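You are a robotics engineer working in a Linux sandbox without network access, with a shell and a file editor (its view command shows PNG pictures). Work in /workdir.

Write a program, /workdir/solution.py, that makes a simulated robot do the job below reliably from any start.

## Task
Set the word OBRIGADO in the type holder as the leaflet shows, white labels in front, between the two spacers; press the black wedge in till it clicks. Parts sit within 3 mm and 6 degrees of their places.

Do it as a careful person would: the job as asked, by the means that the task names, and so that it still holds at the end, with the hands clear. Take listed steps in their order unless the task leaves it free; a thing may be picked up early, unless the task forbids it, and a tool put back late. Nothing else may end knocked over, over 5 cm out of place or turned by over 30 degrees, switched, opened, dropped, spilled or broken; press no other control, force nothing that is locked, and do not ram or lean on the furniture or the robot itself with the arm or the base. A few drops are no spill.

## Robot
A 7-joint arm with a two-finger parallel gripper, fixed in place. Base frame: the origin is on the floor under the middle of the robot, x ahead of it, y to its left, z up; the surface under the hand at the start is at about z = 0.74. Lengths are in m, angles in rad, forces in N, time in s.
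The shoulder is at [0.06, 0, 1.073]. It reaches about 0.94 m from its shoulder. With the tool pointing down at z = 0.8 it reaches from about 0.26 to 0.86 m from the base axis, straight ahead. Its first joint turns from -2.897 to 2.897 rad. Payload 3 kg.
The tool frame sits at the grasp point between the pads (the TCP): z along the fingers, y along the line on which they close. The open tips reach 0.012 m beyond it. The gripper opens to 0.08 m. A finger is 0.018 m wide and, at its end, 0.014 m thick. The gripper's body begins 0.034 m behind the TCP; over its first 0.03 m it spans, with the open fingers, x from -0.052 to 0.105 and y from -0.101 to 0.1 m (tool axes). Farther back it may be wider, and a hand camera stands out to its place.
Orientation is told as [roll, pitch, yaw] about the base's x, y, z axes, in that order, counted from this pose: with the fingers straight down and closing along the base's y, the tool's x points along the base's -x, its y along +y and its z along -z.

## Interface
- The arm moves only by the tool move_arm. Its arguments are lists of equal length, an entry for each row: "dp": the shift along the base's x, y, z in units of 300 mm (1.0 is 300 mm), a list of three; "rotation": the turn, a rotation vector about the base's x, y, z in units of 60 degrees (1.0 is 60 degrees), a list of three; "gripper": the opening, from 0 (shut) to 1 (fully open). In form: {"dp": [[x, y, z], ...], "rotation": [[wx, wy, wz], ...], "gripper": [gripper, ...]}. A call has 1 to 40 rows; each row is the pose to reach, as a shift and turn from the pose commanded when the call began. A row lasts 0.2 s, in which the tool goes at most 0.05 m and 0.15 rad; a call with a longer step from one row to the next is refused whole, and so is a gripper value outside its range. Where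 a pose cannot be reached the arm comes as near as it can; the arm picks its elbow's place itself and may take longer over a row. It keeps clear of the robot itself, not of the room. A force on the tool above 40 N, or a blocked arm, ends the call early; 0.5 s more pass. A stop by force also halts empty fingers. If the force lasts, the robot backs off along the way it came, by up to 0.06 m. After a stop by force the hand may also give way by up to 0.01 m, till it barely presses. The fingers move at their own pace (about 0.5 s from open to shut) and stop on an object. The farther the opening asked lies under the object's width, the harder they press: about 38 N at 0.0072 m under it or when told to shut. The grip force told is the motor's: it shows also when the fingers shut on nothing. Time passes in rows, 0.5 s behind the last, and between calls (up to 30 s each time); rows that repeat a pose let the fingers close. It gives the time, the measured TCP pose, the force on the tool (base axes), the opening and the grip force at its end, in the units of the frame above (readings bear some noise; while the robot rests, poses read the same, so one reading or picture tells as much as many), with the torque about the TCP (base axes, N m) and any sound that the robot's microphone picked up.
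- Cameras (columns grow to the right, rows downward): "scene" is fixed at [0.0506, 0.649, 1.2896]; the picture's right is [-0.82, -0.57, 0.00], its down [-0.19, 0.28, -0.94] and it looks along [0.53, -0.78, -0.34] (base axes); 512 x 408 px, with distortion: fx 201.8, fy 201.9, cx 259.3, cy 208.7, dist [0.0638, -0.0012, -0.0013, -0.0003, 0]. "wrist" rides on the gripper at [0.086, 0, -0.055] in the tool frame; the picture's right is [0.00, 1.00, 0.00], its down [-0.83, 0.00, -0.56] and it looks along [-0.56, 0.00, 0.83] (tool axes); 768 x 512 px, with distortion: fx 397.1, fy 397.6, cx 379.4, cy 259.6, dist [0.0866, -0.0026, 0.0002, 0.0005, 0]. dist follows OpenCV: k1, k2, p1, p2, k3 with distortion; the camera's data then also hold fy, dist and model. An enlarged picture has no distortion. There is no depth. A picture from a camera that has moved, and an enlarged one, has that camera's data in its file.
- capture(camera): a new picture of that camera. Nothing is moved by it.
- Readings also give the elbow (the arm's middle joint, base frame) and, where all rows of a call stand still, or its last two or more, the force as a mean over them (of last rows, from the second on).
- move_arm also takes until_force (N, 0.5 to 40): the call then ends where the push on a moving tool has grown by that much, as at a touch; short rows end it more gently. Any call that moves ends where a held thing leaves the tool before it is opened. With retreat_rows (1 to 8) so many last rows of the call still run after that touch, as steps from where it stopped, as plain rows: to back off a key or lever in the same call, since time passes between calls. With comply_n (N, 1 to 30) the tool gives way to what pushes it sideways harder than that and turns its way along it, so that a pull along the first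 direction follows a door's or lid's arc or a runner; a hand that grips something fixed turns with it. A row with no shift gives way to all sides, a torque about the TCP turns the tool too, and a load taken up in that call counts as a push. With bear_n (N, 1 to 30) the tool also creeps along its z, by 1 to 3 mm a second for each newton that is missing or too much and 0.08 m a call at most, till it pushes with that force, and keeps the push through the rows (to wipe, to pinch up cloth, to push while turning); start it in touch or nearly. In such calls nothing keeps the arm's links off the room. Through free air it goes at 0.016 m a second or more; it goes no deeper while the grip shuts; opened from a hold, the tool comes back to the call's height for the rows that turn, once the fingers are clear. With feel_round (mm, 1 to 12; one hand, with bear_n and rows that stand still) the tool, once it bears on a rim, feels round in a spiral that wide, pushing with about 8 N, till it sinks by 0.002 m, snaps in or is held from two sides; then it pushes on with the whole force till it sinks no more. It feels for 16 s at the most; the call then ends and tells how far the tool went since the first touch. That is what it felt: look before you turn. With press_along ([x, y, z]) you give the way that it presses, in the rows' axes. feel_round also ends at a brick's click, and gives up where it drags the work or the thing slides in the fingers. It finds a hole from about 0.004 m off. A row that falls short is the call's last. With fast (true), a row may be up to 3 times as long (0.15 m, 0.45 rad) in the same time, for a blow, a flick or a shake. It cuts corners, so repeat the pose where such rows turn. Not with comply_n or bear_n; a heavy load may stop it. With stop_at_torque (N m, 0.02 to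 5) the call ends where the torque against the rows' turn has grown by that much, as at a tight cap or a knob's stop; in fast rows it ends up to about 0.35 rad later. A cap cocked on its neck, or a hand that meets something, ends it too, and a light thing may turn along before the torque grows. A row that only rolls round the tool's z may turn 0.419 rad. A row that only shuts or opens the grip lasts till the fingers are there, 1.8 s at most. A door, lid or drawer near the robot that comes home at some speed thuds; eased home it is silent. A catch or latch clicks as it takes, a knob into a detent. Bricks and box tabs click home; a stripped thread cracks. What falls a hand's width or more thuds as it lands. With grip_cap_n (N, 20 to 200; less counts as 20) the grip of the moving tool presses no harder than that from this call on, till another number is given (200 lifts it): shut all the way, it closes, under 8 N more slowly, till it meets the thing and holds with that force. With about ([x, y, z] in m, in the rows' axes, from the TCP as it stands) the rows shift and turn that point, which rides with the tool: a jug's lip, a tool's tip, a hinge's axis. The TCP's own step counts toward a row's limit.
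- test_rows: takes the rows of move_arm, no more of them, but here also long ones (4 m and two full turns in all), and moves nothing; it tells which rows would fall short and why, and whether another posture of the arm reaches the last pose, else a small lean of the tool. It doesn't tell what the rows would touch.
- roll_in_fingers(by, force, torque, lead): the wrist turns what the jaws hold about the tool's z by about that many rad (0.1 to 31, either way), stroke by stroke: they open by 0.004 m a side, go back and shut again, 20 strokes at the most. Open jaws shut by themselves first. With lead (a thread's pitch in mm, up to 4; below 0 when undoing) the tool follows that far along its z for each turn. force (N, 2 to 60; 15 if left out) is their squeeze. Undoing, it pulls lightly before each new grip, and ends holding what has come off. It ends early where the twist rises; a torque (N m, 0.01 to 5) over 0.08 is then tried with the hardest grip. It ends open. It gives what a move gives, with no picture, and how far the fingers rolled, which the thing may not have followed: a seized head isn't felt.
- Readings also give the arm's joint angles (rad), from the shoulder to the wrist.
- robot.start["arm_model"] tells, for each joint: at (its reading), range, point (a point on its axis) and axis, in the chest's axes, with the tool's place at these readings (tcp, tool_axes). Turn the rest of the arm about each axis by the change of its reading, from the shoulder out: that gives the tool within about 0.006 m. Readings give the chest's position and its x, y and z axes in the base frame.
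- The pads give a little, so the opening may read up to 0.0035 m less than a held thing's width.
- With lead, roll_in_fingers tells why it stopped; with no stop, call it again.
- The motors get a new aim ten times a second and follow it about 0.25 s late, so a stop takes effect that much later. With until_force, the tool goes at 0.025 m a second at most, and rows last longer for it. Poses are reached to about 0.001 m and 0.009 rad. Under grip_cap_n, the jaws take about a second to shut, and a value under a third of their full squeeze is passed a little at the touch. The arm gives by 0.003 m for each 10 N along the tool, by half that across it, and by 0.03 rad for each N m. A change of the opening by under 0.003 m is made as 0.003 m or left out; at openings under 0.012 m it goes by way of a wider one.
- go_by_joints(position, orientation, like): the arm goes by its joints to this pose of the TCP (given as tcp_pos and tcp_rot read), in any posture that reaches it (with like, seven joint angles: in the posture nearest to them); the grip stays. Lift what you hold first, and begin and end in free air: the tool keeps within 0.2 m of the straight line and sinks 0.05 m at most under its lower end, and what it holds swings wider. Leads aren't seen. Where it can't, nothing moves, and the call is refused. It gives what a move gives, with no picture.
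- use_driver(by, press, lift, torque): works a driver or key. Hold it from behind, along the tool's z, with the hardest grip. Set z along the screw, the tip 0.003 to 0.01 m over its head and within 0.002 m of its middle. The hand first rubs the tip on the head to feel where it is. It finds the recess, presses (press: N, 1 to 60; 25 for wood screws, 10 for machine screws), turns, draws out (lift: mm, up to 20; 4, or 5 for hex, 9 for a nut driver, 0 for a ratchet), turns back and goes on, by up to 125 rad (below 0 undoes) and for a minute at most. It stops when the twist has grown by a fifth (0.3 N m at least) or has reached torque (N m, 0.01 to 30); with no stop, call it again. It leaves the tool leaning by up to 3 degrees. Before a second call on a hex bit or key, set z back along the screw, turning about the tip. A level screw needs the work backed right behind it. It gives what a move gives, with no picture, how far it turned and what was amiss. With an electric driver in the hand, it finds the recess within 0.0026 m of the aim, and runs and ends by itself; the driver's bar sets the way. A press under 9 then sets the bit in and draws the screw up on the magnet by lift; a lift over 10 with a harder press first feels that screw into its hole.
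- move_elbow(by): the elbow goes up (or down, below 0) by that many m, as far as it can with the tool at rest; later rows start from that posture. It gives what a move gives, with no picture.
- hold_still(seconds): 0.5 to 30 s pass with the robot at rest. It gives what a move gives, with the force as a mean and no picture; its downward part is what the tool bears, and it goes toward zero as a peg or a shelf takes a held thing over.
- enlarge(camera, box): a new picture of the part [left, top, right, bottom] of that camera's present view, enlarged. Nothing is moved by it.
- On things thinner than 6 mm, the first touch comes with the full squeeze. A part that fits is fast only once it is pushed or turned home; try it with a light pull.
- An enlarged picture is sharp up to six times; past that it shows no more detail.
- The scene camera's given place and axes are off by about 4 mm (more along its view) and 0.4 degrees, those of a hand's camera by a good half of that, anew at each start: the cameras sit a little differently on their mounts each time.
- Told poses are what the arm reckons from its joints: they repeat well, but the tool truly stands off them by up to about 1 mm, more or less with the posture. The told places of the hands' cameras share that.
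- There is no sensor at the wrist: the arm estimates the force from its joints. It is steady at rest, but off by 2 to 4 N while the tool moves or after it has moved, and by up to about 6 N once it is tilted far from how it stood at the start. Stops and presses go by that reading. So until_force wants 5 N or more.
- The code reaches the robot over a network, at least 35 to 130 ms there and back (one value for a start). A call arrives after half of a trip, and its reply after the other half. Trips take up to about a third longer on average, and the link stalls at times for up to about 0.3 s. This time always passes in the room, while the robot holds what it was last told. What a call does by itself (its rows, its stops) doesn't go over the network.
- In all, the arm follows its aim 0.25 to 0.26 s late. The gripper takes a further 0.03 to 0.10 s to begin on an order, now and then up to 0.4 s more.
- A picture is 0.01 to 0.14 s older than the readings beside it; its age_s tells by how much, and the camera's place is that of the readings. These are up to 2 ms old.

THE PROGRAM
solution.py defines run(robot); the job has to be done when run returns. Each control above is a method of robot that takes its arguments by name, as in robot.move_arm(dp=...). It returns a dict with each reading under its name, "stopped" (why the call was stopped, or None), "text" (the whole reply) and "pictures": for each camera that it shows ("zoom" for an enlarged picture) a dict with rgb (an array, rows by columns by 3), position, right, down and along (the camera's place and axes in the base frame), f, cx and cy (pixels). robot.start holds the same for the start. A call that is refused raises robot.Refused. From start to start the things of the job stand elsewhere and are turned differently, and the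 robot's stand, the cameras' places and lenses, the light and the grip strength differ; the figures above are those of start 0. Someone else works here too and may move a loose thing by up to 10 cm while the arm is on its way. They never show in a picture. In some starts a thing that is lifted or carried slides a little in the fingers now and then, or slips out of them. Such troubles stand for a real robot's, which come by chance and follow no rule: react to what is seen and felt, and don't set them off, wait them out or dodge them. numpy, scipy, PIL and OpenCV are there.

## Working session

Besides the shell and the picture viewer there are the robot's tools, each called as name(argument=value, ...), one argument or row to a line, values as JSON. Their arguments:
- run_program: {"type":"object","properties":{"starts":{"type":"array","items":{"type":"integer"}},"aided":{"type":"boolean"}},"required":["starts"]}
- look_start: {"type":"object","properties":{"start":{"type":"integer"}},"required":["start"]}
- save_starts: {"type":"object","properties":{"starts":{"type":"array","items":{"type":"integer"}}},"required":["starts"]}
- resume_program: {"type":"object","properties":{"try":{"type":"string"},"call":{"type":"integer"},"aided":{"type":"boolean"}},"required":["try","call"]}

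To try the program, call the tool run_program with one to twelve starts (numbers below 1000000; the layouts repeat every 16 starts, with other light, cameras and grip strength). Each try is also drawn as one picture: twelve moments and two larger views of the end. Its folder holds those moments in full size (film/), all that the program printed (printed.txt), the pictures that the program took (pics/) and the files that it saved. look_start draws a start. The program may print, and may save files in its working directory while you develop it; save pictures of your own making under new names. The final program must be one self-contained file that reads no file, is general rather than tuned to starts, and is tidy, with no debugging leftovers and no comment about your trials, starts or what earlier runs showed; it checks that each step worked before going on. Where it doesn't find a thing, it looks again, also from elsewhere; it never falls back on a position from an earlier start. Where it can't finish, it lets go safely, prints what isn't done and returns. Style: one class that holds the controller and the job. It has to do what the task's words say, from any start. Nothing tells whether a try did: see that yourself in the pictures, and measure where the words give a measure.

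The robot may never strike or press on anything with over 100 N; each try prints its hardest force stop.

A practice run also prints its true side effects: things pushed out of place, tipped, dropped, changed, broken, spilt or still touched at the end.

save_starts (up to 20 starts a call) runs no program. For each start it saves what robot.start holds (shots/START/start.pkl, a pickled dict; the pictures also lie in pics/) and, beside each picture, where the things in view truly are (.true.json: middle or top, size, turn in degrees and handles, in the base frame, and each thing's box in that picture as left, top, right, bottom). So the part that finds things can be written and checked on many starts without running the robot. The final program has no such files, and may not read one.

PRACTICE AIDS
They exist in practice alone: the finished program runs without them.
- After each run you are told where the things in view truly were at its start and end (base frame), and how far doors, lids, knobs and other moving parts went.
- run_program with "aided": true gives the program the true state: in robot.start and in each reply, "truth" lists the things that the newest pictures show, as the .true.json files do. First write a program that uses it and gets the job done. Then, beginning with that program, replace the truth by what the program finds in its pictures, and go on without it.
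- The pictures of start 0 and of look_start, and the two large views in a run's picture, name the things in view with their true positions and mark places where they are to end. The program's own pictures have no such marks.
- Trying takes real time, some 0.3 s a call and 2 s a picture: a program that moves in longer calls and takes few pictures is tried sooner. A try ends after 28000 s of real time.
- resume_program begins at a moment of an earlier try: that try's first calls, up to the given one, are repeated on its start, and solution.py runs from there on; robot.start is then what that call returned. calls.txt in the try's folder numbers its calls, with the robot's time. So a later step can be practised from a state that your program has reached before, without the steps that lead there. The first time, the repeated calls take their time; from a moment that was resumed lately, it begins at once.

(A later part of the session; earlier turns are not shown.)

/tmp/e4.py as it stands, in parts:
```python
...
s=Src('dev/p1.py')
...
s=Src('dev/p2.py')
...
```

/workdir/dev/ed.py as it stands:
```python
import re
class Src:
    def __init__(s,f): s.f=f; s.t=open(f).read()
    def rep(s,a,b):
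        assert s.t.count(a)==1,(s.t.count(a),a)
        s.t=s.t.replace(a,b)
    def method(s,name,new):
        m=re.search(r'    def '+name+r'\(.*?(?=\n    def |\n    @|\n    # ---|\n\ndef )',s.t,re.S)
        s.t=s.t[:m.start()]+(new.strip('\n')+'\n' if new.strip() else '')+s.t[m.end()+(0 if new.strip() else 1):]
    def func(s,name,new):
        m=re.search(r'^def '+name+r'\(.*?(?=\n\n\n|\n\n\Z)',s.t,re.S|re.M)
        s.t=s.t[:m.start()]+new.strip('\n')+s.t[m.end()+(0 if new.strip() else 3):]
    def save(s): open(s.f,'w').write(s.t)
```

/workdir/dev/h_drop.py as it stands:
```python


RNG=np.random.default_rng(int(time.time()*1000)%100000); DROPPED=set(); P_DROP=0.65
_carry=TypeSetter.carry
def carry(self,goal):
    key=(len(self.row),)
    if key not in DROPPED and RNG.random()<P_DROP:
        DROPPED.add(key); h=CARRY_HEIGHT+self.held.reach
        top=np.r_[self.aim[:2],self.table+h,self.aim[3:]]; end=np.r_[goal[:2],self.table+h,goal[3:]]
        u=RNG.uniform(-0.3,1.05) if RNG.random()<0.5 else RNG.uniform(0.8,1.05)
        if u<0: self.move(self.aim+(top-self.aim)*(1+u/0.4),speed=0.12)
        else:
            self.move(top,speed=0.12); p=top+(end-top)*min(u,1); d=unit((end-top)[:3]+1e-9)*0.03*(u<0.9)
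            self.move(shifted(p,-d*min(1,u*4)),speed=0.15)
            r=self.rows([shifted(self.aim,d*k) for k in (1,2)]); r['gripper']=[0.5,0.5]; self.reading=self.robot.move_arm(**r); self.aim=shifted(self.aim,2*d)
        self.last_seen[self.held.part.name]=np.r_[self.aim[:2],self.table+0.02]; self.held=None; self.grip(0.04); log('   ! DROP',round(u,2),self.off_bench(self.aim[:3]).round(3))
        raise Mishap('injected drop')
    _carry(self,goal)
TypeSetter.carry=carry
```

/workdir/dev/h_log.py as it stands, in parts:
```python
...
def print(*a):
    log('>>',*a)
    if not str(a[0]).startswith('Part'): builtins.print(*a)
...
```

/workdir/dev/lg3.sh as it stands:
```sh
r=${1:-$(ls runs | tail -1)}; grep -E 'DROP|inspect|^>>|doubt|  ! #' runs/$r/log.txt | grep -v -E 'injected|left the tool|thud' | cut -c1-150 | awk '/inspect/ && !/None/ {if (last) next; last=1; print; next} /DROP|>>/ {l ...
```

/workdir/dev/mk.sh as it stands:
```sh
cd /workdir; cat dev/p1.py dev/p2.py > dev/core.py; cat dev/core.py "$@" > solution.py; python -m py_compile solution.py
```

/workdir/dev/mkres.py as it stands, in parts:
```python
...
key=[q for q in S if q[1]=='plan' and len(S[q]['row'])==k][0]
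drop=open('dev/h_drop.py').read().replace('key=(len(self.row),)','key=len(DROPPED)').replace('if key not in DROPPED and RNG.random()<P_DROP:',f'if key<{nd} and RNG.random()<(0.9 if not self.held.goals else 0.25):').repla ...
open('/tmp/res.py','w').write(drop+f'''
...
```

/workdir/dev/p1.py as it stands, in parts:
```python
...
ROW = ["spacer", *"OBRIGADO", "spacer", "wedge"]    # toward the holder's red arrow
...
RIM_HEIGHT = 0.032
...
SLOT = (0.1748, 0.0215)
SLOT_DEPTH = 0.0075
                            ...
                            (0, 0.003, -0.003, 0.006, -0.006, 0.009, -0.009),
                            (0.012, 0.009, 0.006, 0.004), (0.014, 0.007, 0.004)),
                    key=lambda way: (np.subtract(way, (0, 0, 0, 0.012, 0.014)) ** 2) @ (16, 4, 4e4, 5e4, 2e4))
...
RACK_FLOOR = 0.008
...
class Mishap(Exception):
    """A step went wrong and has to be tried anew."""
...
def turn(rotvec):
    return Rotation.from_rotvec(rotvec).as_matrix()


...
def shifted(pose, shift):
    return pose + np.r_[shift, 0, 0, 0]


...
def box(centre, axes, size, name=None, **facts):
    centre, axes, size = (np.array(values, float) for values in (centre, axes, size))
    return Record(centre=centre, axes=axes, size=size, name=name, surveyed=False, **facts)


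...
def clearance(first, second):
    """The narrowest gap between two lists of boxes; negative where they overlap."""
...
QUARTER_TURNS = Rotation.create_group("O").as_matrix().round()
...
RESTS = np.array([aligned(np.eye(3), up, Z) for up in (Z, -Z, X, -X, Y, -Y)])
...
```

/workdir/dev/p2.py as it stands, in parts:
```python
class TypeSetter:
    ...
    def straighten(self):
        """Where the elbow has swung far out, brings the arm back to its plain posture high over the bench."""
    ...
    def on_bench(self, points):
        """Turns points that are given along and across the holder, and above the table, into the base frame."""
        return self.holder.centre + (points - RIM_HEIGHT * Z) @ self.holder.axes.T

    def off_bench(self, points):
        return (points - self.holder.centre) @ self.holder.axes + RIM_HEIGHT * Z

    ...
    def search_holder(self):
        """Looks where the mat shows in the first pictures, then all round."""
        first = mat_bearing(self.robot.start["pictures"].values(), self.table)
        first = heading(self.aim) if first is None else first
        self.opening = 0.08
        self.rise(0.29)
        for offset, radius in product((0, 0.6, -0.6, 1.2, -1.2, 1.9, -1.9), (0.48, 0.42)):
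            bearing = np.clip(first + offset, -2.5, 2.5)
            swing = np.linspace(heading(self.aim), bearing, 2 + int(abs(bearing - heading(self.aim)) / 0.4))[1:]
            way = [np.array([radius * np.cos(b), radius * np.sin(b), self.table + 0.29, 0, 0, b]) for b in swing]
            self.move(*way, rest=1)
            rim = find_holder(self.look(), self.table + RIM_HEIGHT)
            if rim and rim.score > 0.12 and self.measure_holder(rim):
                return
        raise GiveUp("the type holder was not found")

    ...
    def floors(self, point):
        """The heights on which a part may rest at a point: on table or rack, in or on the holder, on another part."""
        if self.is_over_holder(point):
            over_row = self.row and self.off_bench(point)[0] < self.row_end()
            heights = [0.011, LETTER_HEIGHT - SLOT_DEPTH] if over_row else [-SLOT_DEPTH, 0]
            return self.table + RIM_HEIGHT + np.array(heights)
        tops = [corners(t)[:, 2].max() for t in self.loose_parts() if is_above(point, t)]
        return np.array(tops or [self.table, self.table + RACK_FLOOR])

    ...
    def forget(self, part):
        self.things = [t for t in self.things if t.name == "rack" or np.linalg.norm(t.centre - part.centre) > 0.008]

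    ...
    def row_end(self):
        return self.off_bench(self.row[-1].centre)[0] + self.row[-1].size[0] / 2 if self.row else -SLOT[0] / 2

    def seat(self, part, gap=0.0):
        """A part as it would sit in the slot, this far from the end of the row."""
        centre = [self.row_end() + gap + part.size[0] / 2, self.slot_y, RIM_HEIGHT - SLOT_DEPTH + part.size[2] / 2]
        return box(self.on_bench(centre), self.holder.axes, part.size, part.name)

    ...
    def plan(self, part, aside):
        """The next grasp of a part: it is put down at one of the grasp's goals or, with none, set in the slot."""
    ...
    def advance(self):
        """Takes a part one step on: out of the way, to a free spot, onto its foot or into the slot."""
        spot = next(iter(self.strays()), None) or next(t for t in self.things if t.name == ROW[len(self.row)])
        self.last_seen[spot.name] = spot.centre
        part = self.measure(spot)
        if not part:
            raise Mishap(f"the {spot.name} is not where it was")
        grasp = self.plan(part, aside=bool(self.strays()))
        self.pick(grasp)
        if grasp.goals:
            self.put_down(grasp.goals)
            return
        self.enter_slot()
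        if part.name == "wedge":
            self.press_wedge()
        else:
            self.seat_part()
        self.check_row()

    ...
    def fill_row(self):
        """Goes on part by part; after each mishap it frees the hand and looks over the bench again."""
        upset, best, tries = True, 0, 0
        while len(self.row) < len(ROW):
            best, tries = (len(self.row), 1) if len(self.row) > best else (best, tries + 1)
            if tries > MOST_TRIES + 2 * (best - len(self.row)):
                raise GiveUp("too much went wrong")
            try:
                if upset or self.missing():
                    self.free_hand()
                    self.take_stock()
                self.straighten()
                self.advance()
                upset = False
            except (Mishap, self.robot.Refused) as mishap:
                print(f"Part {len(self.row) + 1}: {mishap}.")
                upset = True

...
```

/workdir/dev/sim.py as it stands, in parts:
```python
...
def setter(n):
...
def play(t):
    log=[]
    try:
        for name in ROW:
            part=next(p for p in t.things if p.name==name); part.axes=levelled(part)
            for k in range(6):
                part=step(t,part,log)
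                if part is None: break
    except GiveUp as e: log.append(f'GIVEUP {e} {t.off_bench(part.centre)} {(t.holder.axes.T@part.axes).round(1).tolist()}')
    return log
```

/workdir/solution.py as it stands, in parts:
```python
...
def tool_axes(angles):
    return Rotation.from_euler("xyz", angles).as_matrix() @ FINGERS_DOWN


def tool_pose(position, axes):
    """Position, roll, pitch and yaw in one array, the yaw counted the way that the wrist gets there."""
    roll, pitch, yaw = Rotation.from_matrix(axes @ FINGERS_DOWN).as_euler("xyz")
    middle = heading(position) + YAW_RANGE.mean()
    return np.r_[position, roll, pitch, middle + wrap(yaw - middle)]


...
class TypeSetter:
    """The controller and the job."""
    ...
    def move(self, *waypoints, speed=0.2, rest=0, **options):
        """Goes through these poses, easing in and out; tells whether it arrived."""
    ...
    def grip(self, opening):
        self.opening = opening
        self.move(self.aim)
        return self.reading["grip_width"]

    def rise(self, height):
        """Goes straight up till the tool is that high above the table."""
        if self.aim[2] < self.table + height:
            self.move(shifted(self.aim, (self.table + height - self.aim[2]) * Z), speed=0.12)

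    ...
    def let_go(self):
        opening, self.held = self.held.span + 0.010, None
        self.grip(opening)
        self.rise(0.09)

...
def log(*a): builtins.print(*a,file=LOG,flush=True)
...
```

```bash
cd /workdir && python - <<'E'
exec(open('dev/ed.py').read()); s=Src('dev/p2.py')
s.rep('''np.array(tops or [self.table, self.table + RACK_FLOOR])''','''np.array([self.table, self.table + RACK_FLOOR, *tops])''')
s.save()
E
sh dev/mk.sh; sed -i 's/except GiveUp as e/except (GiveUp,Mishap) as e/' dev/sim.py; nproc; cat > dev/cover.py <<'E'
exec(open('/workdir/dev/sim.py').read())
import time, multiprocessing as mp
def job(seed):
    rng=np.random.default_rng(seed); n=seed%16; t=setter(n); t.aim=np.r_[0.5,0,0.9,0,0,0]
    k=rng.integers(0,11)
    for name in ROW[:k]:
        p=next(p for p in t.things if p.name==name); t.forget(p); t.row.append(t.seat(p))
    p=next(p for p in t.things if p.name==ROW[k]); t.forget(p); home=t.off_bench(p.centre); goal=t.off_bench(t.seat(p).centre)
    for _ in range(1000):
        u=rng.uniform(); spot=(home+(goal-home)*u) if rng.random()<0.7 else goal
        spot=spot+rng.normal(size=3)*0.025
        axes=turn(rng.uniform(0,7)*Z)@RESTS[rng.integers(6)]
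        for floor in (0,0.008):
            q=box(t.on_bench(np.r_[spot[:2],floor+np.abs(axes[2])@p.size/2]),axes,p.size,p.name)
            obs=[o for o in t.fixtures[1:]+t.things+t.row if not(floor and o.name=='rack')]
            if floor and not any(o.name=='rack' and np.all(np.abs((q.centre-o.centre)@o.axes)[:2]<o.size[:2]/2) for o in t.things): continue
            if clearance([q],obs)>0: break
        else: continue
        break
    t.things.insert(0,q); a=time.time()
    try: t.plan(q,False); ok=True
    except Mishap: ok=False
    return ok,n,k,p.name,t.off_bench(q.centre).round(3),(t.holder.axes.T@q.axes).round(1).tolist(),round(time.time()-a,1)
if __name__=='__main__':
    with mp.Pool(os.cpu_count()) as P: R=P.map(job,range(int(sys.argv[1])),4)
    print(np.mean([r[0] for r in R]),max(r[-1] for r in R))
    for r in R:
        if not r[0]: print(r[1:])
E
OMP_NUM_THREADS=1 timeout 550 python dev/cover.py 600
```

```text
2
0.9983333333333333 9.4
(15, np.int64(5), 'G', array([-0.026,  0.04 ,  0.012]), [[0.8, 0.6, 0.0], [-0.6, 0.8, 0.0], [0.0, 0.0, 1.0]], 8.7)
```

```bash
cd /workdir; cat > dev/cover2.py <<'E'
exec(open('/workdir/dev/sim.py').read())
for n in (3,4):
  for k in (0,2,4,6,8,9,10):
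    out=[]
    for R in QUARTER_TURNS:
        if np.abs(R).sum()!=3 or (R<0).sum()>1: continue
        for where in (0.001,0.012,None):
            t=setter(n); t.aim=np.r_[0.5,0,0.9,0,0,0]
            for name in ROW[:k]:
                p=next(p for p in t.things if p.name==name); t.forget(p); t.row.append(t.seat(p))
            p=next(p for p in t.things if p.name==ROW[k]); t.forget(p)
            ext=np.abs(R)@p.size; room=SLOT[0]/2-t.row_end()-ext[0]
            if ext[1]>0.0212 or room<(where or 0): continue
            gap=room-0.0005 if where is None else where
            q=box(t.on_bench([t.row_end()+gap+ext[0]/2,0,RIM_HEIGHT-SLOT_DEPTH+ext[2]/2]),t.holder.axes@R,p.size,p.name)
            t.things.insert(0,q)
            try: t.plan(q,True)
            except Mishap: out.append((tuple((1000*ext).round().astype(int).tolist()),where))
    print(n,ROW[k],sorted(set(out),key=str),flush=True)
E
timeout 550 python dev/cover2.py
```

```text
3 spacer []
3 B []
3 I [((23, 20, 11), 0.001), ((23, 20, 11), 0.012), ((23, 20, 11), None)]
3 A []
3 O []
3 spacer []
3 wedge []
4 spacer []
4 B []
4 I [((23, 20, 11), 0.001), ((23, 20, 11), 0.012), ((23, 20, 11), None)]
4 A []
4 O []
4 spacer []
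4 wedge []
```

```bash
cd /workdir && sed -i 's/(0.012, 0.009, 0.006, 0.004), (0.014/(0.012, 0.009, 0.006, 0.004, 0.003), (0.014/' dev/p1.py && python dev/mkres.py 034_start113 4 0 && cat >> solution.py <<'E'


_seat_part=TypeSetter.seat_part; DONE=[]
def seat_part(s):
    if s.held.part.name!='I' or DONE: return _seat_part(s)
    DONE.append(1); along=s.holder.axes[:,0]
    s.move(shifted(s.aim,0.025*along),speed=0.02); p=s.aim.copy(); s.let_go(); s.grip(0.0)
    s.move(shifted(np.r_[p[:2],s.aim[2],p[3:]],0.03*along)); s.move(np.r_[s.aim[:2],p[2]+0.009,p[3:]],speed=0.03)
    s.move(shifted(s.aim,-0.026*along),speed=0.02); s.rise(0.09); s.last_seen['I']=np.r_[p[:2],s.table+0.02]
    log('   ! DROP toppled'); raise Mishap('injected')
TypeSetter.seat_part=seat_part
ROW=ROW[:6]
E
```

```text
034_start113 137
```

resume_program(
  try="034_start113",
  call=137,
  aided=true,
)

```text
start 113: the program ran to its end; ended at 400 s after 114 calls; force stops 0; side effects: none; picture: runs/037_start113/film.png
truly, at the start (base frame, m): type spacer middle [0.48, 0.227, 0.749], turned -60.0 degrees; letter o type middle [0.742, -0.067, 0.76], turned -82.0 degrees; letter b type middle [0.74, 0.211, 0.76], turned -79.0 degrees; letter r type middle [0.686, -0.075, 0.76], turned -82.0 degrees; letter i type middle [0.694, 0.152, 0.76], turned -79.0 degrees; letter g type middle [0.685, 0.201, 0.76], turned -79.0 degrees; letter a type middle [0.731, 0.259, 0.76], turned -79.0 degrees; letter d type middle [0.749, 0.163, 0.76], turned -79.0 degrees; letter o type middle [0.749, -0.116, 0.76], turned -82.0 degrees; type spacer middle [0.546, 0.238, 0.749], turned -103.0 degrees; type wedge middle [0.516, 0.067, 0.748], turned 160.0 degrees; letter p type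 middle [0.679, -0.027, 0.76], turned -82.0 degrees; letter u type middle [0.693, -0.124, 0.76], turned -82.0 degrees; dark type rack middle [0.714, -0.071, 0.745], turned -82.0 degrees; letter l type middle [0.735, -0.019, 0.76], turned -82.0 degrees; letter e type middle [0.676, 0.249, 0.76], turned -79.0 degrees
truly, at the end (base frame, m): type spacer middle [0.48, 0.227, 0.749], turned -60.0 degrees; letter o type middle [0.593, 0.164, 0.776], turned -90.0 degrees; letter b type middle [0.593, 0.148, 0.776], turned -90.0 degrees; letter r type middle [0.593, 0.133, 0.776], turned -90.0 degrees; letter i type middle [0.593, 0.12, 0.776], turned -90.0 degrees; letter g type middle [0.593, 0.105, 0.776], turned -90.0 degrees; letter a type middle [0.731, 0.259, 0.76], turned -79.0 degrees; letter d type middle [0.749, 0.163, 0.76], turned -79.0 degrees; letter o type middle [0.749, -0.116, 0.76], turned -82.0 degrees; type spacer middle [0.593, 0.18, 0.774], turned -90.0 degrees; type wedge middle [0.516, 0.067, 0.748], turned 160.0 degrees; letter e type middle [0.676, 0.249, 0.76], turned -79.0 degrees; light type rack middle [0.713, 0.206, 0.745], turned -79.0 degrees; letter p type middle [0.679, -0.027, 0.76], turned -82.0 degrees; letter l type middle [0.735, -0.019, 0.76], turned -82.0 degrees; dark type rack middle [0.714, -0.071, 0.745], turned -82.0 degrees
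The word is set and the wedge is in.
```

```bash
cd /workdir && r=$(ls runs | tail -1); grep -A40 toppled runs/$r/log.txt | grep -v still_there | cut -c1-180
```

```text
   ! DROP toppled
>> Part 5: injected.
#47 survey rack:0.27 rack:0.18 LAEPDUOGI missing []
#51 inspect I [0.5932 0.0923 0.7764] yaw -90 up [ 0. -0.  1.] q 0.26 v2 | letter i type d [ 0.2 -0.7  0.4] yaw -90.0 tilt 0
#52 plan [ 0.593  0.092  0.788  0.     0.    -1.566] play 0.014 span+0.000 goal [ 0.453  0.099  0.763  0.     0.    -1.355]
#58 pick w 0.0192 of 0.0200
#66 put_down I [0.4534 0.0996 0.7521] yaw -77 up [0. 0. 1.] q 0.00
#70 inspect I [0.4531 0.0999 0.7524] yaw -78 up [-0. -0.  1.] q 0.26 v2 | letter i type d [ 0.1 -1.1  0.4] yaw -77.0 tilt 0
#71 plan [0.454 0.095 0.763 0.    0.    1.787] play 0.014 span+0.000 goal 0
#76 pick w 0.0192 of 0.0200
#81 enter_slot slot_y 0.5 dz [ 3.8 -0.3  0.8]
#86 seat_part dx 1.23
#88 check_row I:0.21[ 0.2 -0.5] min R:0.21[-0.1  0.1]
#92 inspect G [0.6853 0.1998 0.7606] yaw -80 up [-0. -0.  1.] q 0.27 v2 | letter g type d [ 0.3 -1.2  0.6] yaw -79.0 tilt 0
#93 plan [0.686 0.198 0.772 0.    0.    1.753] play 0.014 span+0.000 goal 0
#98 pick w 0.0195 of 0.0200
#104 enter_slot slot_y 0.2 dz [3.3 0.  1.3]
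#109 seat_part dx -0.67
#111 check_row G:0.21[0.3 0.2] min R:0.20[-0.2  0.1]
>> The word is set and the wedge is in.
```

```bash
cd /workdir && python dev/mkres.py 034_start113 4 0 && cat >> solution.py <<'E'


_seat_part=TypeSetter.seat_part; DONE=[]
def seat_part(s):
    if s.held.part.name!='I' or DONE: return _seat_part(s)
    DONE.append(1); along=s.holder.axes[:,0]
    s.move(shifted(s.aim,0.027*along+0.001*Z),speed=0.02); p=s.aim.copy()
    foot=p[:3]-0.0225*Z-0.0105*along; R=turn(-0.66*s.holder.axes[:,1])
    s.move(tool_pose(foot+R@(p[:3]-foot),R@tool_axes(p[3:])),speed=0.02); s.let_go(); s.last_seen['I']=np.r_[p[:2],s.table+0.02]
    log('   ! DROP toppled'); raise Mishap('injected')
TypeSetter.seat_part=seat_part
ROW=ROW[:6]
E
```

```text
034_start113 137
```

resume_program(
  try="034_start113",
  call=137,
  aided=true,
)

```text
start 113: the program ran to its end; ended at 466 s after 131 calls; force stops 0; side effects: none; picture: runs/038_start113/film.png
truly, at the start (base frame, m): type spacer middle [0.48, 0.227, 0.749], turned -60.0 degrees; letter o type middle [0.742, -0.067, 0.76], turned -82.0 degrees; letter b type middle [0.74, 0.211, 0.76], turned -79.0 degrees; letter r type middle [0.686, -0.075, 0.76], turned -82.0 degrees; letter i type middle [0.694, 0.152, 0.76], turned -79.0 degrees; letter g type middle [0.685, 0.201, 0.76], turned -79.0 degrees; letter a type middle [0.731, 0.259, 0.76], turned -79.0 degrees; letter d type middle [0.749, 0.163, 0.76], turned -79.0 degrees; letter o type middle [0.749, -0.116, 0.76], turned -82.0 degrees; type spacer middle [0.546, 0.238, 0.749], turned -103.0 degrees; type wedge middle [0.516, 0.067, 0.748], turned 160.0 degrees; letter p type middle [0.679, -0.027, 0.76], turned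 -82.0 degrees; letter u type middle [0.693, -0.124, 0.76], turned -82.0 degrees; dark type rack middle [0.714, -0.071, 0.745], turned -82.0 degrees; letter l type middle [0.735, -0.019, 0.76], turned -82.0 degrees; letter e type middle [0.676, 0.249, 0.76], turned -79.0 degrees
truly, at the end (base frame, m): type spacer middle [0.48, 0.227, 0.749], turned -60.0 degrees; letter o type middle [0.593, 0.164, 0.776], turned -90.0 degrees; letter b type middle [0.593, 0.148, 0.776], turned -90.0 degrees; letter r type middle [0.593, 0.133, 0.776], turned -90.0 degrees; letter i type middle [0.593, 0.12, 0.776], turned -90.0 degrees; letter g type middle [0.593, 0.106, 0.776], turned -90.0 degrees; letter a type middle [0.731, 0.259, 0.76], turned -79.0 degrees; letter d type middle [0.749, 0.163, 0.76], turned -79.0 degrees; letter o type middle [0.749, -0.116, 0.76], turned -82.0 degrees; type spacer middle [0.593, 0.18, 0.774], turned -90.0 degrees; type wedge middle [0.516, 0.067, 0.748], turned 160.0 degrees; letter e type middle [0.676, 0.249, 0.76], turned -79.0 degrees; light type rack middle [0.713, 0.206, 0.745], turned -79.0 degrees; letter p type middle [0.679, -0.027, 0.76], turned -82.0 degrees; letter l type middle [0.735, -0.019, 0.76], turned -82.0 degrees; dark type rack middle [0.714, -0.071, 0.745], turned -82.0 degrees
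The word is set and the wedge is in.
```

```bash
cd /workdir && r=$(ls runs | tail -1); grep -A40 toppled runs/$r/log.txt | grep -v still_there | cut -c1-180
```

```text
   ! DROP toppled
>> Part 5: injected.
#44 survey rack:0.26 rack:0.17 GAULOPED missing ['I']
#44 rough_fits I 0.20* 0.16* 0.14* 0.13* 0.03 0.14 | [-0.001 -0.     0.029] t90 (18.4s)
#48 inspect I [0.5918 0.0997 0.7696] yaw 91 up [ 0.99 -0.11  0.03] q 0.25 v2 | letter i type d [-1.2 -0.3  0.6] yaw -91.0 tilt 90
#52 inspect I [0.5926 0.0993 0.7705] yaw 90 up [ 1. -0. -0.] q 0.26 v2 | letter i type d [-0.4 -0.7  1.5] yaw -91.0 tilt 90
#53 plan [ 0.593  0.099  0.784  0.     0.    -1.569] play 0.014 span+0.000 goal [ 0.453  0.099  0.759  0.     0.    -1.355]
#59 pick w 0.0189 of 0.0200
#66 put_down I [0.4537 0.0996 0.7463] yaw 102 up [ 1. -0. -0.] q 0.00
#70 inspect I [0.4531 0.0989 0.7462] yaw 102 up [1. 0. 0.] q 0.29 v2 | letter i type d [ 0.1 -0.1  1.2] yaw -78.0 tilt 90
#71 plan [ 0.451  0.108  0.757 -0.     0.873  1.786] play 0.014 span+0.000 goal [ 0.451  0.108  0.763  0.    -0.611  1.786]
#76 pick w 0.0192 of 0.0200
#83 put_down I [0.4484 0.1177 0.7516] yaw -78 up [0.09 0.   1.  ] q 0.00
#88 inspect I [0.4485 0.1171 0.7527] yaw -77 up [0. 0. 1.] q 0.26 v2 | letter i type d [-0.5 -0.9  0.7] yaw -78.0 tilt 0
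#89 plan [0.45  0.112 0.764 0.    0.    1.789] play 0.014 span+0.000 goal 0
#94 pick w 0.0192 of 0.0200
#99 enter_slot slot_y 0.1 dz [3.1 0.1 1.5]
#104 seat_part dx -0.56
#106 check_row I:0.22[-0.  -0.1] min R:0.20[-0.2  0.1]
#110 inspect G [0.6854 0.1998 0.7605] yaw -79 up [0. 0. 1.] q 0.26 v2 | letter g type d [ 0.4 -1.2  0.5] yaw -79.0 tilt 0
#111 plan [0.686 0.198 0.772 0.    0.    1.764] play 0.014 span+0.000 goal 0
#116 pick w 0.0195 of 0.0200
#121 enter_slot slot_y 0.2 dz [3.4 0.1 1.3]
#126 seat_part dx -0.76
#128 check_row G:0.18[0.3 0.1] min G:0.18[0.3 0.1]
>> The word is set and the wedge is in.
```

```bash
cd /workdir; python dev/mkres.py 034_start113 9 12; cp dev/core.py dev/core_ok6.py
```

```text
034_start113 248
```

resume_program(
  try="034_start113",
  call=248,
  aided=true,
)

```text
start 113: the program ran to its end; ended at 1606 s after 680 calls; force stops 0; side effects: none; picture: runs/039_start113/film.png
truly, at the start (base frame, m): type spacer middle [0.48, 0.227, 0.749], turned -60.0 degrees; letter o type middle [0.742, -0.067, 0.76], turned -82.0 degrees; letter b type middle [0.74, 0.211, 0.76], turned -79.0 degrees; letter r type middle [0.686, -0.075, 0.76], turned -82.0 degrees; letter i type middle [0.694, 0.152, 0.76], turned -79.0 degrees; letter g type middle [0.685, 0.201, 0.76], turned -79.0 degrees; letter a type middle [0.731, 0.259, 0.76], turned -79.0 degrees; letter d type middle [0.749, 0.163, 0.76], turned -79.0 degrees; letter o type middle [0.749, -0.116, 0.76], turned -82.0 degrees; type spacer middle [0.546, 0.238, 0.749], turned -103.0 degrees; type wedge middle [0.516, 0.067, 0.748], turned 160.0 degrees; letter p type middle [0.679, -0.027, 0.76], turned -82.0 degrees; letter u type middle [0.693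, -0.124, 0.76], turned -82.0 degrees; dark type rack middle [0.714, -0.071, 0.745], turned -82.0 degrees; letter l type middle [0.735, -0.019, 0.76], turned -82.0 degrees; letter e type middle [0.676, 0.249, 0.76], turned -79.0 degrees
truly, at the end (base frame, m): type spacer middle [0.593, 0.038, 0.773], turned -90.0 degrees; letter o type middle [0.593, 0.164, 0.776], turned -90.0 degrees; letter b type middle [0.593, 0.148, 0.776], turned -90.0 degrees; letter r type middle [0.593, 0.133, 0.776], turned -90.0 degrees; letter i type middle [0.593, 0.12, 0.776], turned -90.0 degrees; letter g type middle [0.593, 0.106, 0.776], turned -90.0 degrees; letter a type middle [0.593, 0.088, 0.776], turned -90.0 degrees; letter d type middle [0.593, 0.071, 0.776], turned -90.0 degrees; letter o type middle [0.593, 0.054, 0.776], turned -90.0 degrees; type spacer middle [0.593, 0.18, 0.774], turned -90.0 degrees; type wedge middle [0.593, 0.021, 0.78], turned -90.0 degrees; letter p type middle [0.679, -0.027, 0.76], turned -82.0 degrees; letter e type middle [0.676, 0.249, 0.76], turned -79.0 degrees; light type rack middle [0.713, 0.206, 0.745], turned -79.0 degrees; letter l type middle [0.735, -0.019, 0.76], turned -82.0 degrees; dark type rack middle [0.714, -0.071, 0.745], turned -82.0 degrees
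The word is set and the wedge is in.
```

```bash
cd /workdir && sh dev/lg3.sh
```

```text
#16 inspect spacer [0.4801 0.2258 0.7504] yaw 120 up [0. 0. 1.] q 0.21 v2 | type spacer d [ 0.1 -1.2  1.4] yaw -60.0 tilt 0
   ! DROP 0.52 [ 0.002 -0.038  0.08 ]
#43 inspect spacer [0.5279 0.1442 0.7503] yaw -75 up [-0. -0.  1.] q 0.27 v2 | type spacer d [-0.1 -0.8  0.3] yaw -75.0 tilt 0
   ! DROP 0.51 [ 0.04  -0.016  0.08 ]
#74 inspect spacer [0.5515 0.1052 0.7499] yaw 97 up [-0.  0.  1.] q 0.32 v2 | type spacer d [-0.5 -0.8 -0.1] yaw -83.0 tilt 0
>> Part 10: it is no longer where it was seen.
#118 inspect spacer [0.4943 0.1372 0.7503] yaw 112 up [-0.  0. -1.] q 0.25 v2 | type spacer d [ 0.3 -0.8  0.3] yaw -68.0 tilt 0
   ! DROP 0.91 [ 0.06  -0.009  0.081]
#149 inspect spacer [0.5934 0.0268 0.7752] yaw -179 up [-0.87 -0.01 -0.5 ] q 0.33 v2 | type spacer d [-0.6 -0.2  1.2] yaw -179.0 tilt 59
   ! DROP 0.87 [0.074 0.008 0.08 ]
#215 inspect spacer [0.5503 0.0587 0.7508] yaw -89 up [-0.  0.  1.] q 0.36 v2 | type wedge d [34.3 -8.3  2.8] yaw 160.0 tilt 90
   ! DROP 0.9 [0.075 0.013 0.081]
#265 inspect spacer [0.5511 0.0523 0.7505] yaw -88 up [-0.  0.  1.] q 0.38 v2 | type wedge d [ 35.1 -14.7   2.5] yaw 160.0 tilt 90
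   ! DROP 0.94 [ 0.066 -0.008  0.08 ]
#314 inspect spacer [0.5869 0.0096 0.7824] yaw -169 up [-0. -0. -1.] q 0.21 v2 | type spacer d [-0.1 -0.4  0.4] yaw -169.0 tilt 0
   ! DROP 0.83 [0.071 0.004 0.081]
#365 inspect spacer [0.543  0.0572 0.7503] yaw 91 up [-0. -0. -1.] q 0.30 v2 | type spacer d [ 0.  -0.8  0.3] yaw -88.0 tilt 0
   ! DROP 0.79 [-0.004 -0.145  0.077]
   ! #391  ['rm can: row 6 (row 6: joint 1 at its end (1 is at the shoulder); short by 0.02 m and 0.0 rad)'] None [0.7083, 0.2653, 0.958] [0.0, 0.298,
#396 inspect spacer [0.4214 0.0939 0.7477] yaw 17 up [-1.  0.  0.] q 0.24 v2 | type spacer d [-0.6 -0.1  0.7] yaw -159.0 tilt 90
   ! DROP 1.09 [-0.    -0.14   0.072]
#429 inspect spacer [0.4529 0.0983 0.7479] yaw -77 up [ 1.  0. -0.] q 0.26 v2 | type spacer d [-0.1 -0.7  0.9] yaw -78.0 tilt 90
   ! DROP 0.97 [ 0.067 -0.003  0.081]
#478 inspect spacer [0.594  0.0335 0.7778] yaw 88 up [-0.01 -0.59  0.81] q 0.29 v2 | type spacer d [ 0.  -0.5  0.8] yaw 89.0 tilt 35
   ! DROP 0.8 [ 0.07 -0.    0.08]
#527 inspect spacer [0.524  0.0297 0.7481] yaw -177 up [-1. -0. -0.] q 0.36 v2 | type spacer d [ 0.  -0.3  1.1] yaw -169.0 tilt 90
   ! DROP 0.89 [-0.013 -0.154  0.075]
#558 inspect spacer [0.4851 0.0694 0.7475] yaw -69 up [-1.  0.  0.] q 0.23 v2 | type spacer d [ 0.1 -0.6  0.5] yaw 111.0 tilt 90
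   ! #672 stopped in row 2: it sank and bears again, or is held from t [] snap [0.593, 0.0175, 0.7959] [0.005, -0.004, 1.572] [1.4, -1.8, 1.7] 0.0195
>> The word is set and the wedge is in.
```

```bash
cd /workdir && python - <<'E'
exec(open('dev/ed.py').read()); s=Src('dev/p2.py')
s.rep('''                self.straighten()
                self.advance()
''','''                self.advance()
''')
s.rep('''        self.opening = 0.08
        self.overview = []
''','''        self.opening = 0.08
        self.straighten()
        self.overview = []
''')
s.rep('''        self.last_seen[spot.name] = spot.centre
        part''','''        self.last_seen[spot.name] = spot.centre
        self.straighten()
        part''')
s.save()
E
sed -i "s/RNG.random()<0.3 else RNG.uniform(0.75,1.1)/RNG.random()<0.5 else RNG.uniform(0.75,1.1)/; s/0.9 if not self.held.goals else 0.25/0.9 if not self.held.goals else 0.4/" dev/mkres.py; python dev/mkres.py 034_start110 3 14
```

```text
034_start110 158
```

resume_program(
  try="034_start110",
  call=158,
  aided=true,
)

```text
start 110: the program ran to its end; ended at 1941 s after 925 calls; force stops 0; side effects: none; picture: runs/040_start110/film.png
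truly, at the start (base frame, m): type spacer middle [0.553, 0.144, 0.749], turned -56.0 degrees; letter o type middle [0.819, -0.019, 0.76], turned -101.0 degrees; letter b type middle [0.828, 0.191, 0.76], turned -80.0 degrees; letter r type middle [0.764, -0.008, 0.76], turned -101.0 degrees; letter i type middle [0.781, 0.133, 0.76], turned -80.0 degrees; letter g type middle [0.773, 0.181, 0.76], turned -80.0 degrees; letter a type middle [0.819, 0.239, 0.76], turned -80.0 degrees; letter d type middle [0.837, 0.143, 0.76], turned -80.0 degrees; letter o type middle [0.81, -0.067, 0.76], turned -101.0 degrees; type spacer middle [0.703, 0.156, 0.749], turned -98.0 degrees; type wedge middle [0.731, -0.269, 0.748], turned 171.0 degrees; letter u type middle [0.755, -0.056, 0.76], turned -101.0 degrees
truly, at the end (base frame, m): type spacer middle [0.643, 0.13, 0.774], turned -90.0 degrees; letter o type middle [0.643, 0.004, 0.776], turned -90.0 degrees; letter b type middle [0.643, 0.098, 0.776], turned -90.0 degrees; letter r type middle [0.643, 0.083, 0.776], turned -90.0 degrees; letter i type middle [0.643, 0.07, 0.776], turned -90.0 degrees; letter g type middle [0.643, 0.056, 0.776], turned -90.0 degrees; letter a type middle [0.643, 0.038, 0.776], turned -90.0 degrees; letter d type middle [0.643, 0.021, 0.776], turned -90.0 degrees; letter o type middle [0.643, 0.114, 0.776], turned -90.0 degrees; type spacer middle [0.643, -0.012, 0.774], turned -90.0 degrees; type wedge middle [0.643, -0.029, 0.78], turned -90.0 degrees; letter p type middle [0.773, 0.04, 0.76], turned -101.0 degrees; letter u type middle [0.755, -0.056, 0.76], turned -101.0 degrees; dark type rack middle [0.791, -0.013, 0.745], turned -101.0 degrees; letter l type middle [0.828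, 0.03, 0.76], turned -101.0 degrees; letter e type middle [0.764, 0.229, 0.76], turned -80.0 degrees
The word is set and the wedge is in.
```

```bash
cd /workdir && sh dev/lg3.sh
```

```text
#16 inspect R [ 0.7629 -0.0067  0.7605] yaw -101 up [-0. -0.  1.] q 0.25 v2 | letter r type d [-1.1  1.3  0.5] yaw -101.0 tilt 0
   ! DROP 0.98 [-0.025  0.003  0.08 ]
#43 inspect R [0.5998 0.0781 0.7508] yaw -89 up [-0. -1. -0.] q 0.36 v2 | letter r type d [-1.2  1.1  0.8] yaw -89.0 tilt 90
   ! DROP -0.06 [-0.011 -0.143  0.066]
#90 inspect R [0.4996 0.0521 0.751 ] yaw 8 up [ 0. -1.  0.] q 0.32 v2 | letter r type d [-1.4  1.1  1. ] yaw 7.0 tilt 90
   ! DROP -0.1 [-0.017 -0.142  0.067]
#138 inspect R [0.4952 0.0706 0.7528] yaw 6 up [-0. -0.  1.] q 0.28 v2 | letter r type d [-0.8  0.6  0.8] yaw 7.0 tilt 0
   ! DROP 0.59 [-0.026 -0.028  0.08 ]
#166 inspect R [0.5546 0.0744 0.7523] yaw -51 up [ 0. -0.  1.] q 0.29 v2 | letter r type d [-1.4  1.4  0.3] yaw -51.0 tilt 0
   ! DROP 0.2 [-0.024 -0.033  0.08 ]
#194 inspect R [0.5621 0.0774 0.7521] yaw -75 up [-0. -0.  1.] q 0.26 v2 | letter r type d [-0.9  1.4  0.1] yaw -74.0 tilt 0
   ! DROP 0.92 [-0.026 -0.006  0.081]
#221 inspect R [0.6432 0.0792 0.7787] yaw -91 up [ 0.01 -0.86  0.51] q 0.16 v2 | letter r type d [-0.8  1.2  0.7] yaw -91.0 tilt 59
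   ! DROP 0.92 [-0.011 -0.142  0.075]
#279 inspect R [0.505  0.0329 0.7509] yaw 5 up [0. 1. 0.] q 0.23 v4 | letter r type d [-1.   0.9  0.9] yaw 7.0 tilt 90
   ! DROP 0.19 [-0.022 -0.143  0.078]
#318 inspect R [0.5063 0.0188 0.7505] yaw 37 up [-0.  1.  0.] q 0.16 v4 | letter r type d [-0.7  0.8  0.5] yaw 38.0 tilt 90
   ! DROP 1.01 [-0.011 -0.141  0.074]
#376 inspect R [0.5037 0.0354 0.751 ] yaw 171 up [-0. -1.  0.] q 0.25 v2 | letter r type d [-1.3  0.4  1. ] yaw 172.0 tilt 90
   ! DROP -0.1 [-0.017 -0.141  0.066]
#441 inspect R [0.498  0.0687 0.7528] yaw 4 up [ 0. -0.  1.] q 0.28 v2 | letter r type d [-1.   0.7  0.8] yaw 5.0 tilt 0
   ! DROP 0.32 [-0.022 -0.066  0.08 ]
#469 inspect R [0.5384 0.0819 0.7482] yaw 154 up [1. 0. 0.] q 0.24 v2 | letter r type d [-0.6  0.9  0.2] yaw -26.0 tilt 90
   ! DROP 0.92 [-0.026 -0.011  0.08 ]
#538 inspect R [0.6441 0.0785 0.7787] yaw -89 up [ 0.01 -0.84  0.55] q 0.15 v2 | letter r type d [-0.9  1.5  0.7] yaw -89.0 tilt 56
>> Part 4: it slipped out of the fingers.
#602 inspect R [0.5338 0.0653 0.7506] yaw 32 up [-0. -1.  0.] q 0.21 v2 | letter r type d [-1.2  1.3  0.6] yaw 32.0 tilt 90
   ! DROP -0.08 [-0.014 -0.108  0.067]
#631 inspect R [0.5322 0.0662 0.7509] yaw 31 up [-0. -1.  0.] q 0.23 v2 | letter r type d [-0.8  1.2  0.9] yaw 32.0 tilt 90
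   ! #918  [] snap [0.6433, -0.0301, 0.7963] [0.007, 0.004, 1.574] [-3.2, 0.6, 13.8] 0.0197
>> The word is set and the wedge is in.
```

```bash
cd /workdir && sh dev/mk.sh && cp dev/core.py dev/core_ok7.py && python - <<'E'
import ast,re,collections
src=open('solution.py').read(); t=ast.parse(src)
used=collections.Counter(n.id for n in ast.walk(t) if isinstance(n,ast.Name) and isinstance(n.ctx,ast.Load))+collections.Counter(n.attr for n in ast.walk(t) if isinstance(n,ast.Attribute) and isinstance(n.ctx,ast.Load))
defs=[n.name for n in ast.walk(t) if isinstance(n,(ast.FunctionDef,ast.ClassDef))]+[x.id for n in t.body if isinstance(n,ast.Assign) for x in ast.walk(n.targets[0]) if isinstance(x,ast.Name)]+[a.asname or a.name for n in t.body if isinstance(n,(ast.Import,ast.ImportFrom)) for a in n.names]
print('unused',[d for d in defs if not used[d]]); print(len(src.split('\n')),max(map(len,src.split('\n'))),re.findall(r'open\(|truth|pickle|print\(.*',src))
E
sed -n '/------ the job/,$p' solution.py; sed -n '/def strays/,/def inspect/p' solution.py
```

```text
unused ['__init__']
1272 120 ['print(f"Part {len(self.row) + 1}: {mishap}.")', 'print("The word is set and the wedge is in.")', 'print(f"Not done: {error}. Still to set: {\', \'.join(ROW[len(self.row):])}.")']
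    # ------------------------------------------------------------ the job

    def advance(self):
        """Takes a part one step on: out of the way, to a free spot, onto its foot or into the slot."""
        spot = next(iter(self.strays()), None) or next(t for t in self.things if t.name == ROW[len(self.row)])
        self.last_seen[spot.name] = spot.centre
        self.straighten()
        part = self.measure(spot)
        if not part:
            raise Mishap(f"the {spot.name} is not where it was")
        grasp = self.plan(part, aside=bool(self.strays()))
        self.pick(grasp)
        if grasp.goals:
            self.put_down(grasp.goals)
            return
        self.enter_slot()
        if part.name == "wedge":
            self.press_wedge()
        else:
            self.seat_part()
        self.check_row()

    def free_hand(self):
        """Puts down whatever is held, on an open spot of the table or where it came from, and draws the hand up."""
        if self.held:
            obstacles = self.obstacles(None)
            places = self.free_places(self.held.part, obstacles)
            self.put_down(self.drop_offs(self.held, places, obstacles) + [self.held.pose])
        self.rise(0.09)

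    def fill_row(self):
        """Goes on part by part; after each mishap it frees the hand and looks over the bench again."""
        upset, best, tries = True, 0, 0
        while len(self.row) < len(ROW):
            best, tries = (len(self.row), 1) if len(self.row) > best else (best, tries + 1)
            if tries > MOST_TRIES + 2 * (best - len(self.row)):
                raise GiveUp("too much went wrong")
            try:
                if upset or self.missing():
                    self.free_hand()
                    self.take_stock()
                self.advance()
                upset = False
            except (Mishap, self.robot.Refused) as mishap:
                print(f"Part {len(self.row) + 1}: {mishap}.")
                upset = True

    def run(self):
        try:
            self.search_holder()
            self.fill_row()
            print("The word is set and the wedge is in.")
        except Exception as error:
            print(f"Not done: {error}. Still to set: {', '.join(ROW[len(self.row):])}.")
        with suppress(Mishap, self.robot.Refused):
            self.free_hand()
        self.rise(0.25)


def run(robot):
    TypeSetter(robot).run()
    def strays(self):
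        """The parts in or over the slot that do not belong to the row, from the arrow's end on."""
        slot = box(self.holder.centre, self.holder.axes, (*SLOT, 0.04))
        parts = [t for t in self.loose_parts() if clearance([t], [slot]) < 0]
        return sorted(parts, key=lambda t: -self.off_bench(t.centre)[0])

    def loose_parts(self):
        return [t for t in self.things if t.name != "rack"]

    def is_new(self, point):
        """Whether a point lies beside or above all known parts."""
        return all(apart(point, t.centre) > 0.014 or is_above(point, t) for t in self.loose_parts() + self.row)

    def is_over_holder(self, point):
        return np.all(np.abs(self.off_bench(point)[:2]) < np.array(RIM) / 2)

    def floors(self, point):
        """The heights on which a part may rest at a point: on table or rack, in or on the holder, on another part."""
        if self.is_over_holder(point):
            over_row = self.row and self.off_bench(point)[0] < self.row_end()
            heights = [0.011, LETTER_HEIGHT - SLOT_DEPTH] if over_row else [-SLOT_DEPTH, 0]
            return self.table + RIM_HEIGHT + np.array(heights)
        tops = [corners(t)[:, 2].max() for t in self.loose_parts() if is_above(point, t)]
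        return np.array([self.table, self.table + RACK_FLOOR, *tops])

    def is_sunken(self, part):
        """Whether a fit reaches into the table or the slot's floor, as no real part can."""
        ground = self.table + (RIM_HEIGHT - SLOT_DEPTH) * self.is_over_holder(part.centre)
        return corners(part)[:, 2].min() < ground - 0.0035

    def is_borne(self, part):
        """Whether something bears a part at its height."""
        return self.is_over_holder(part.centre) or corners(part)[:, 2].min() < self.floors(part.centre).max() + 0.008

    def misled(self, spot):
        """How often a part was sought at this spot in vain."""
        return sum(decoy.name == spot.name and apart(decoy.centre, spot.centre) < 0.01 for decoy in self.decoys)

    def remoteness(self, name, point):
        """How far a point lies outside the area in which a part is to be expected."""
        if name in self.last_seen:
            return max(0, apart(point, self.last_seen[name]) - 0.12)
        return max(0, abs(self.off_bench(point)[0]) - 0.28)

    def rough_fits(self, name):
        """The places in the last survey that this part fits, more or less."""
        seeds = filter(self.is_new, self.seeds.get(name, self.seeds["letter"]))
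        seeds = sorted(seeds, key=lambda seed: self.remoteness(name, seed))[:8]
        if name in self.last_seen:
            line = [self.on_bench([self.row_end() + 0.011 + 0.017 * k, 0, RIM_HEIGHT + 0.01]) for k in range(-10, 10)]
            perches = [t.centre + 0.02 * Z for t in self.loose_parts()]
            likely = (self.last_seen[name], *filter(self.is_over_holder, line), *perches)
            seeds += [seed for seed in likely if not self.remoteness(name, seed)]
        fits = [fit_part([edge_view(view, seed, 0.08, 0.0005) for view in steepest(self.overview, seed)],
                         SHAPES[name], seed, self.floors(seed))[0] for seed in seeds]
        return [fit for fit in fits if self.is_borne(fit) and not self.is_sunken(fit)]

    def promise(self, fit):
        """How much speaks for a rough fit: its edges, its colour and its place."""
        colour = np.mean([colour_match(view, fit) for view in steepest(self.overview, fit.centre)])
        return min(fit.quality, 0.25) * colour - 0.6 * self.remoteness(fit.name, fit.centre) - 0.03 * self.misled(fit)

    def inspect(self, name, near):
```

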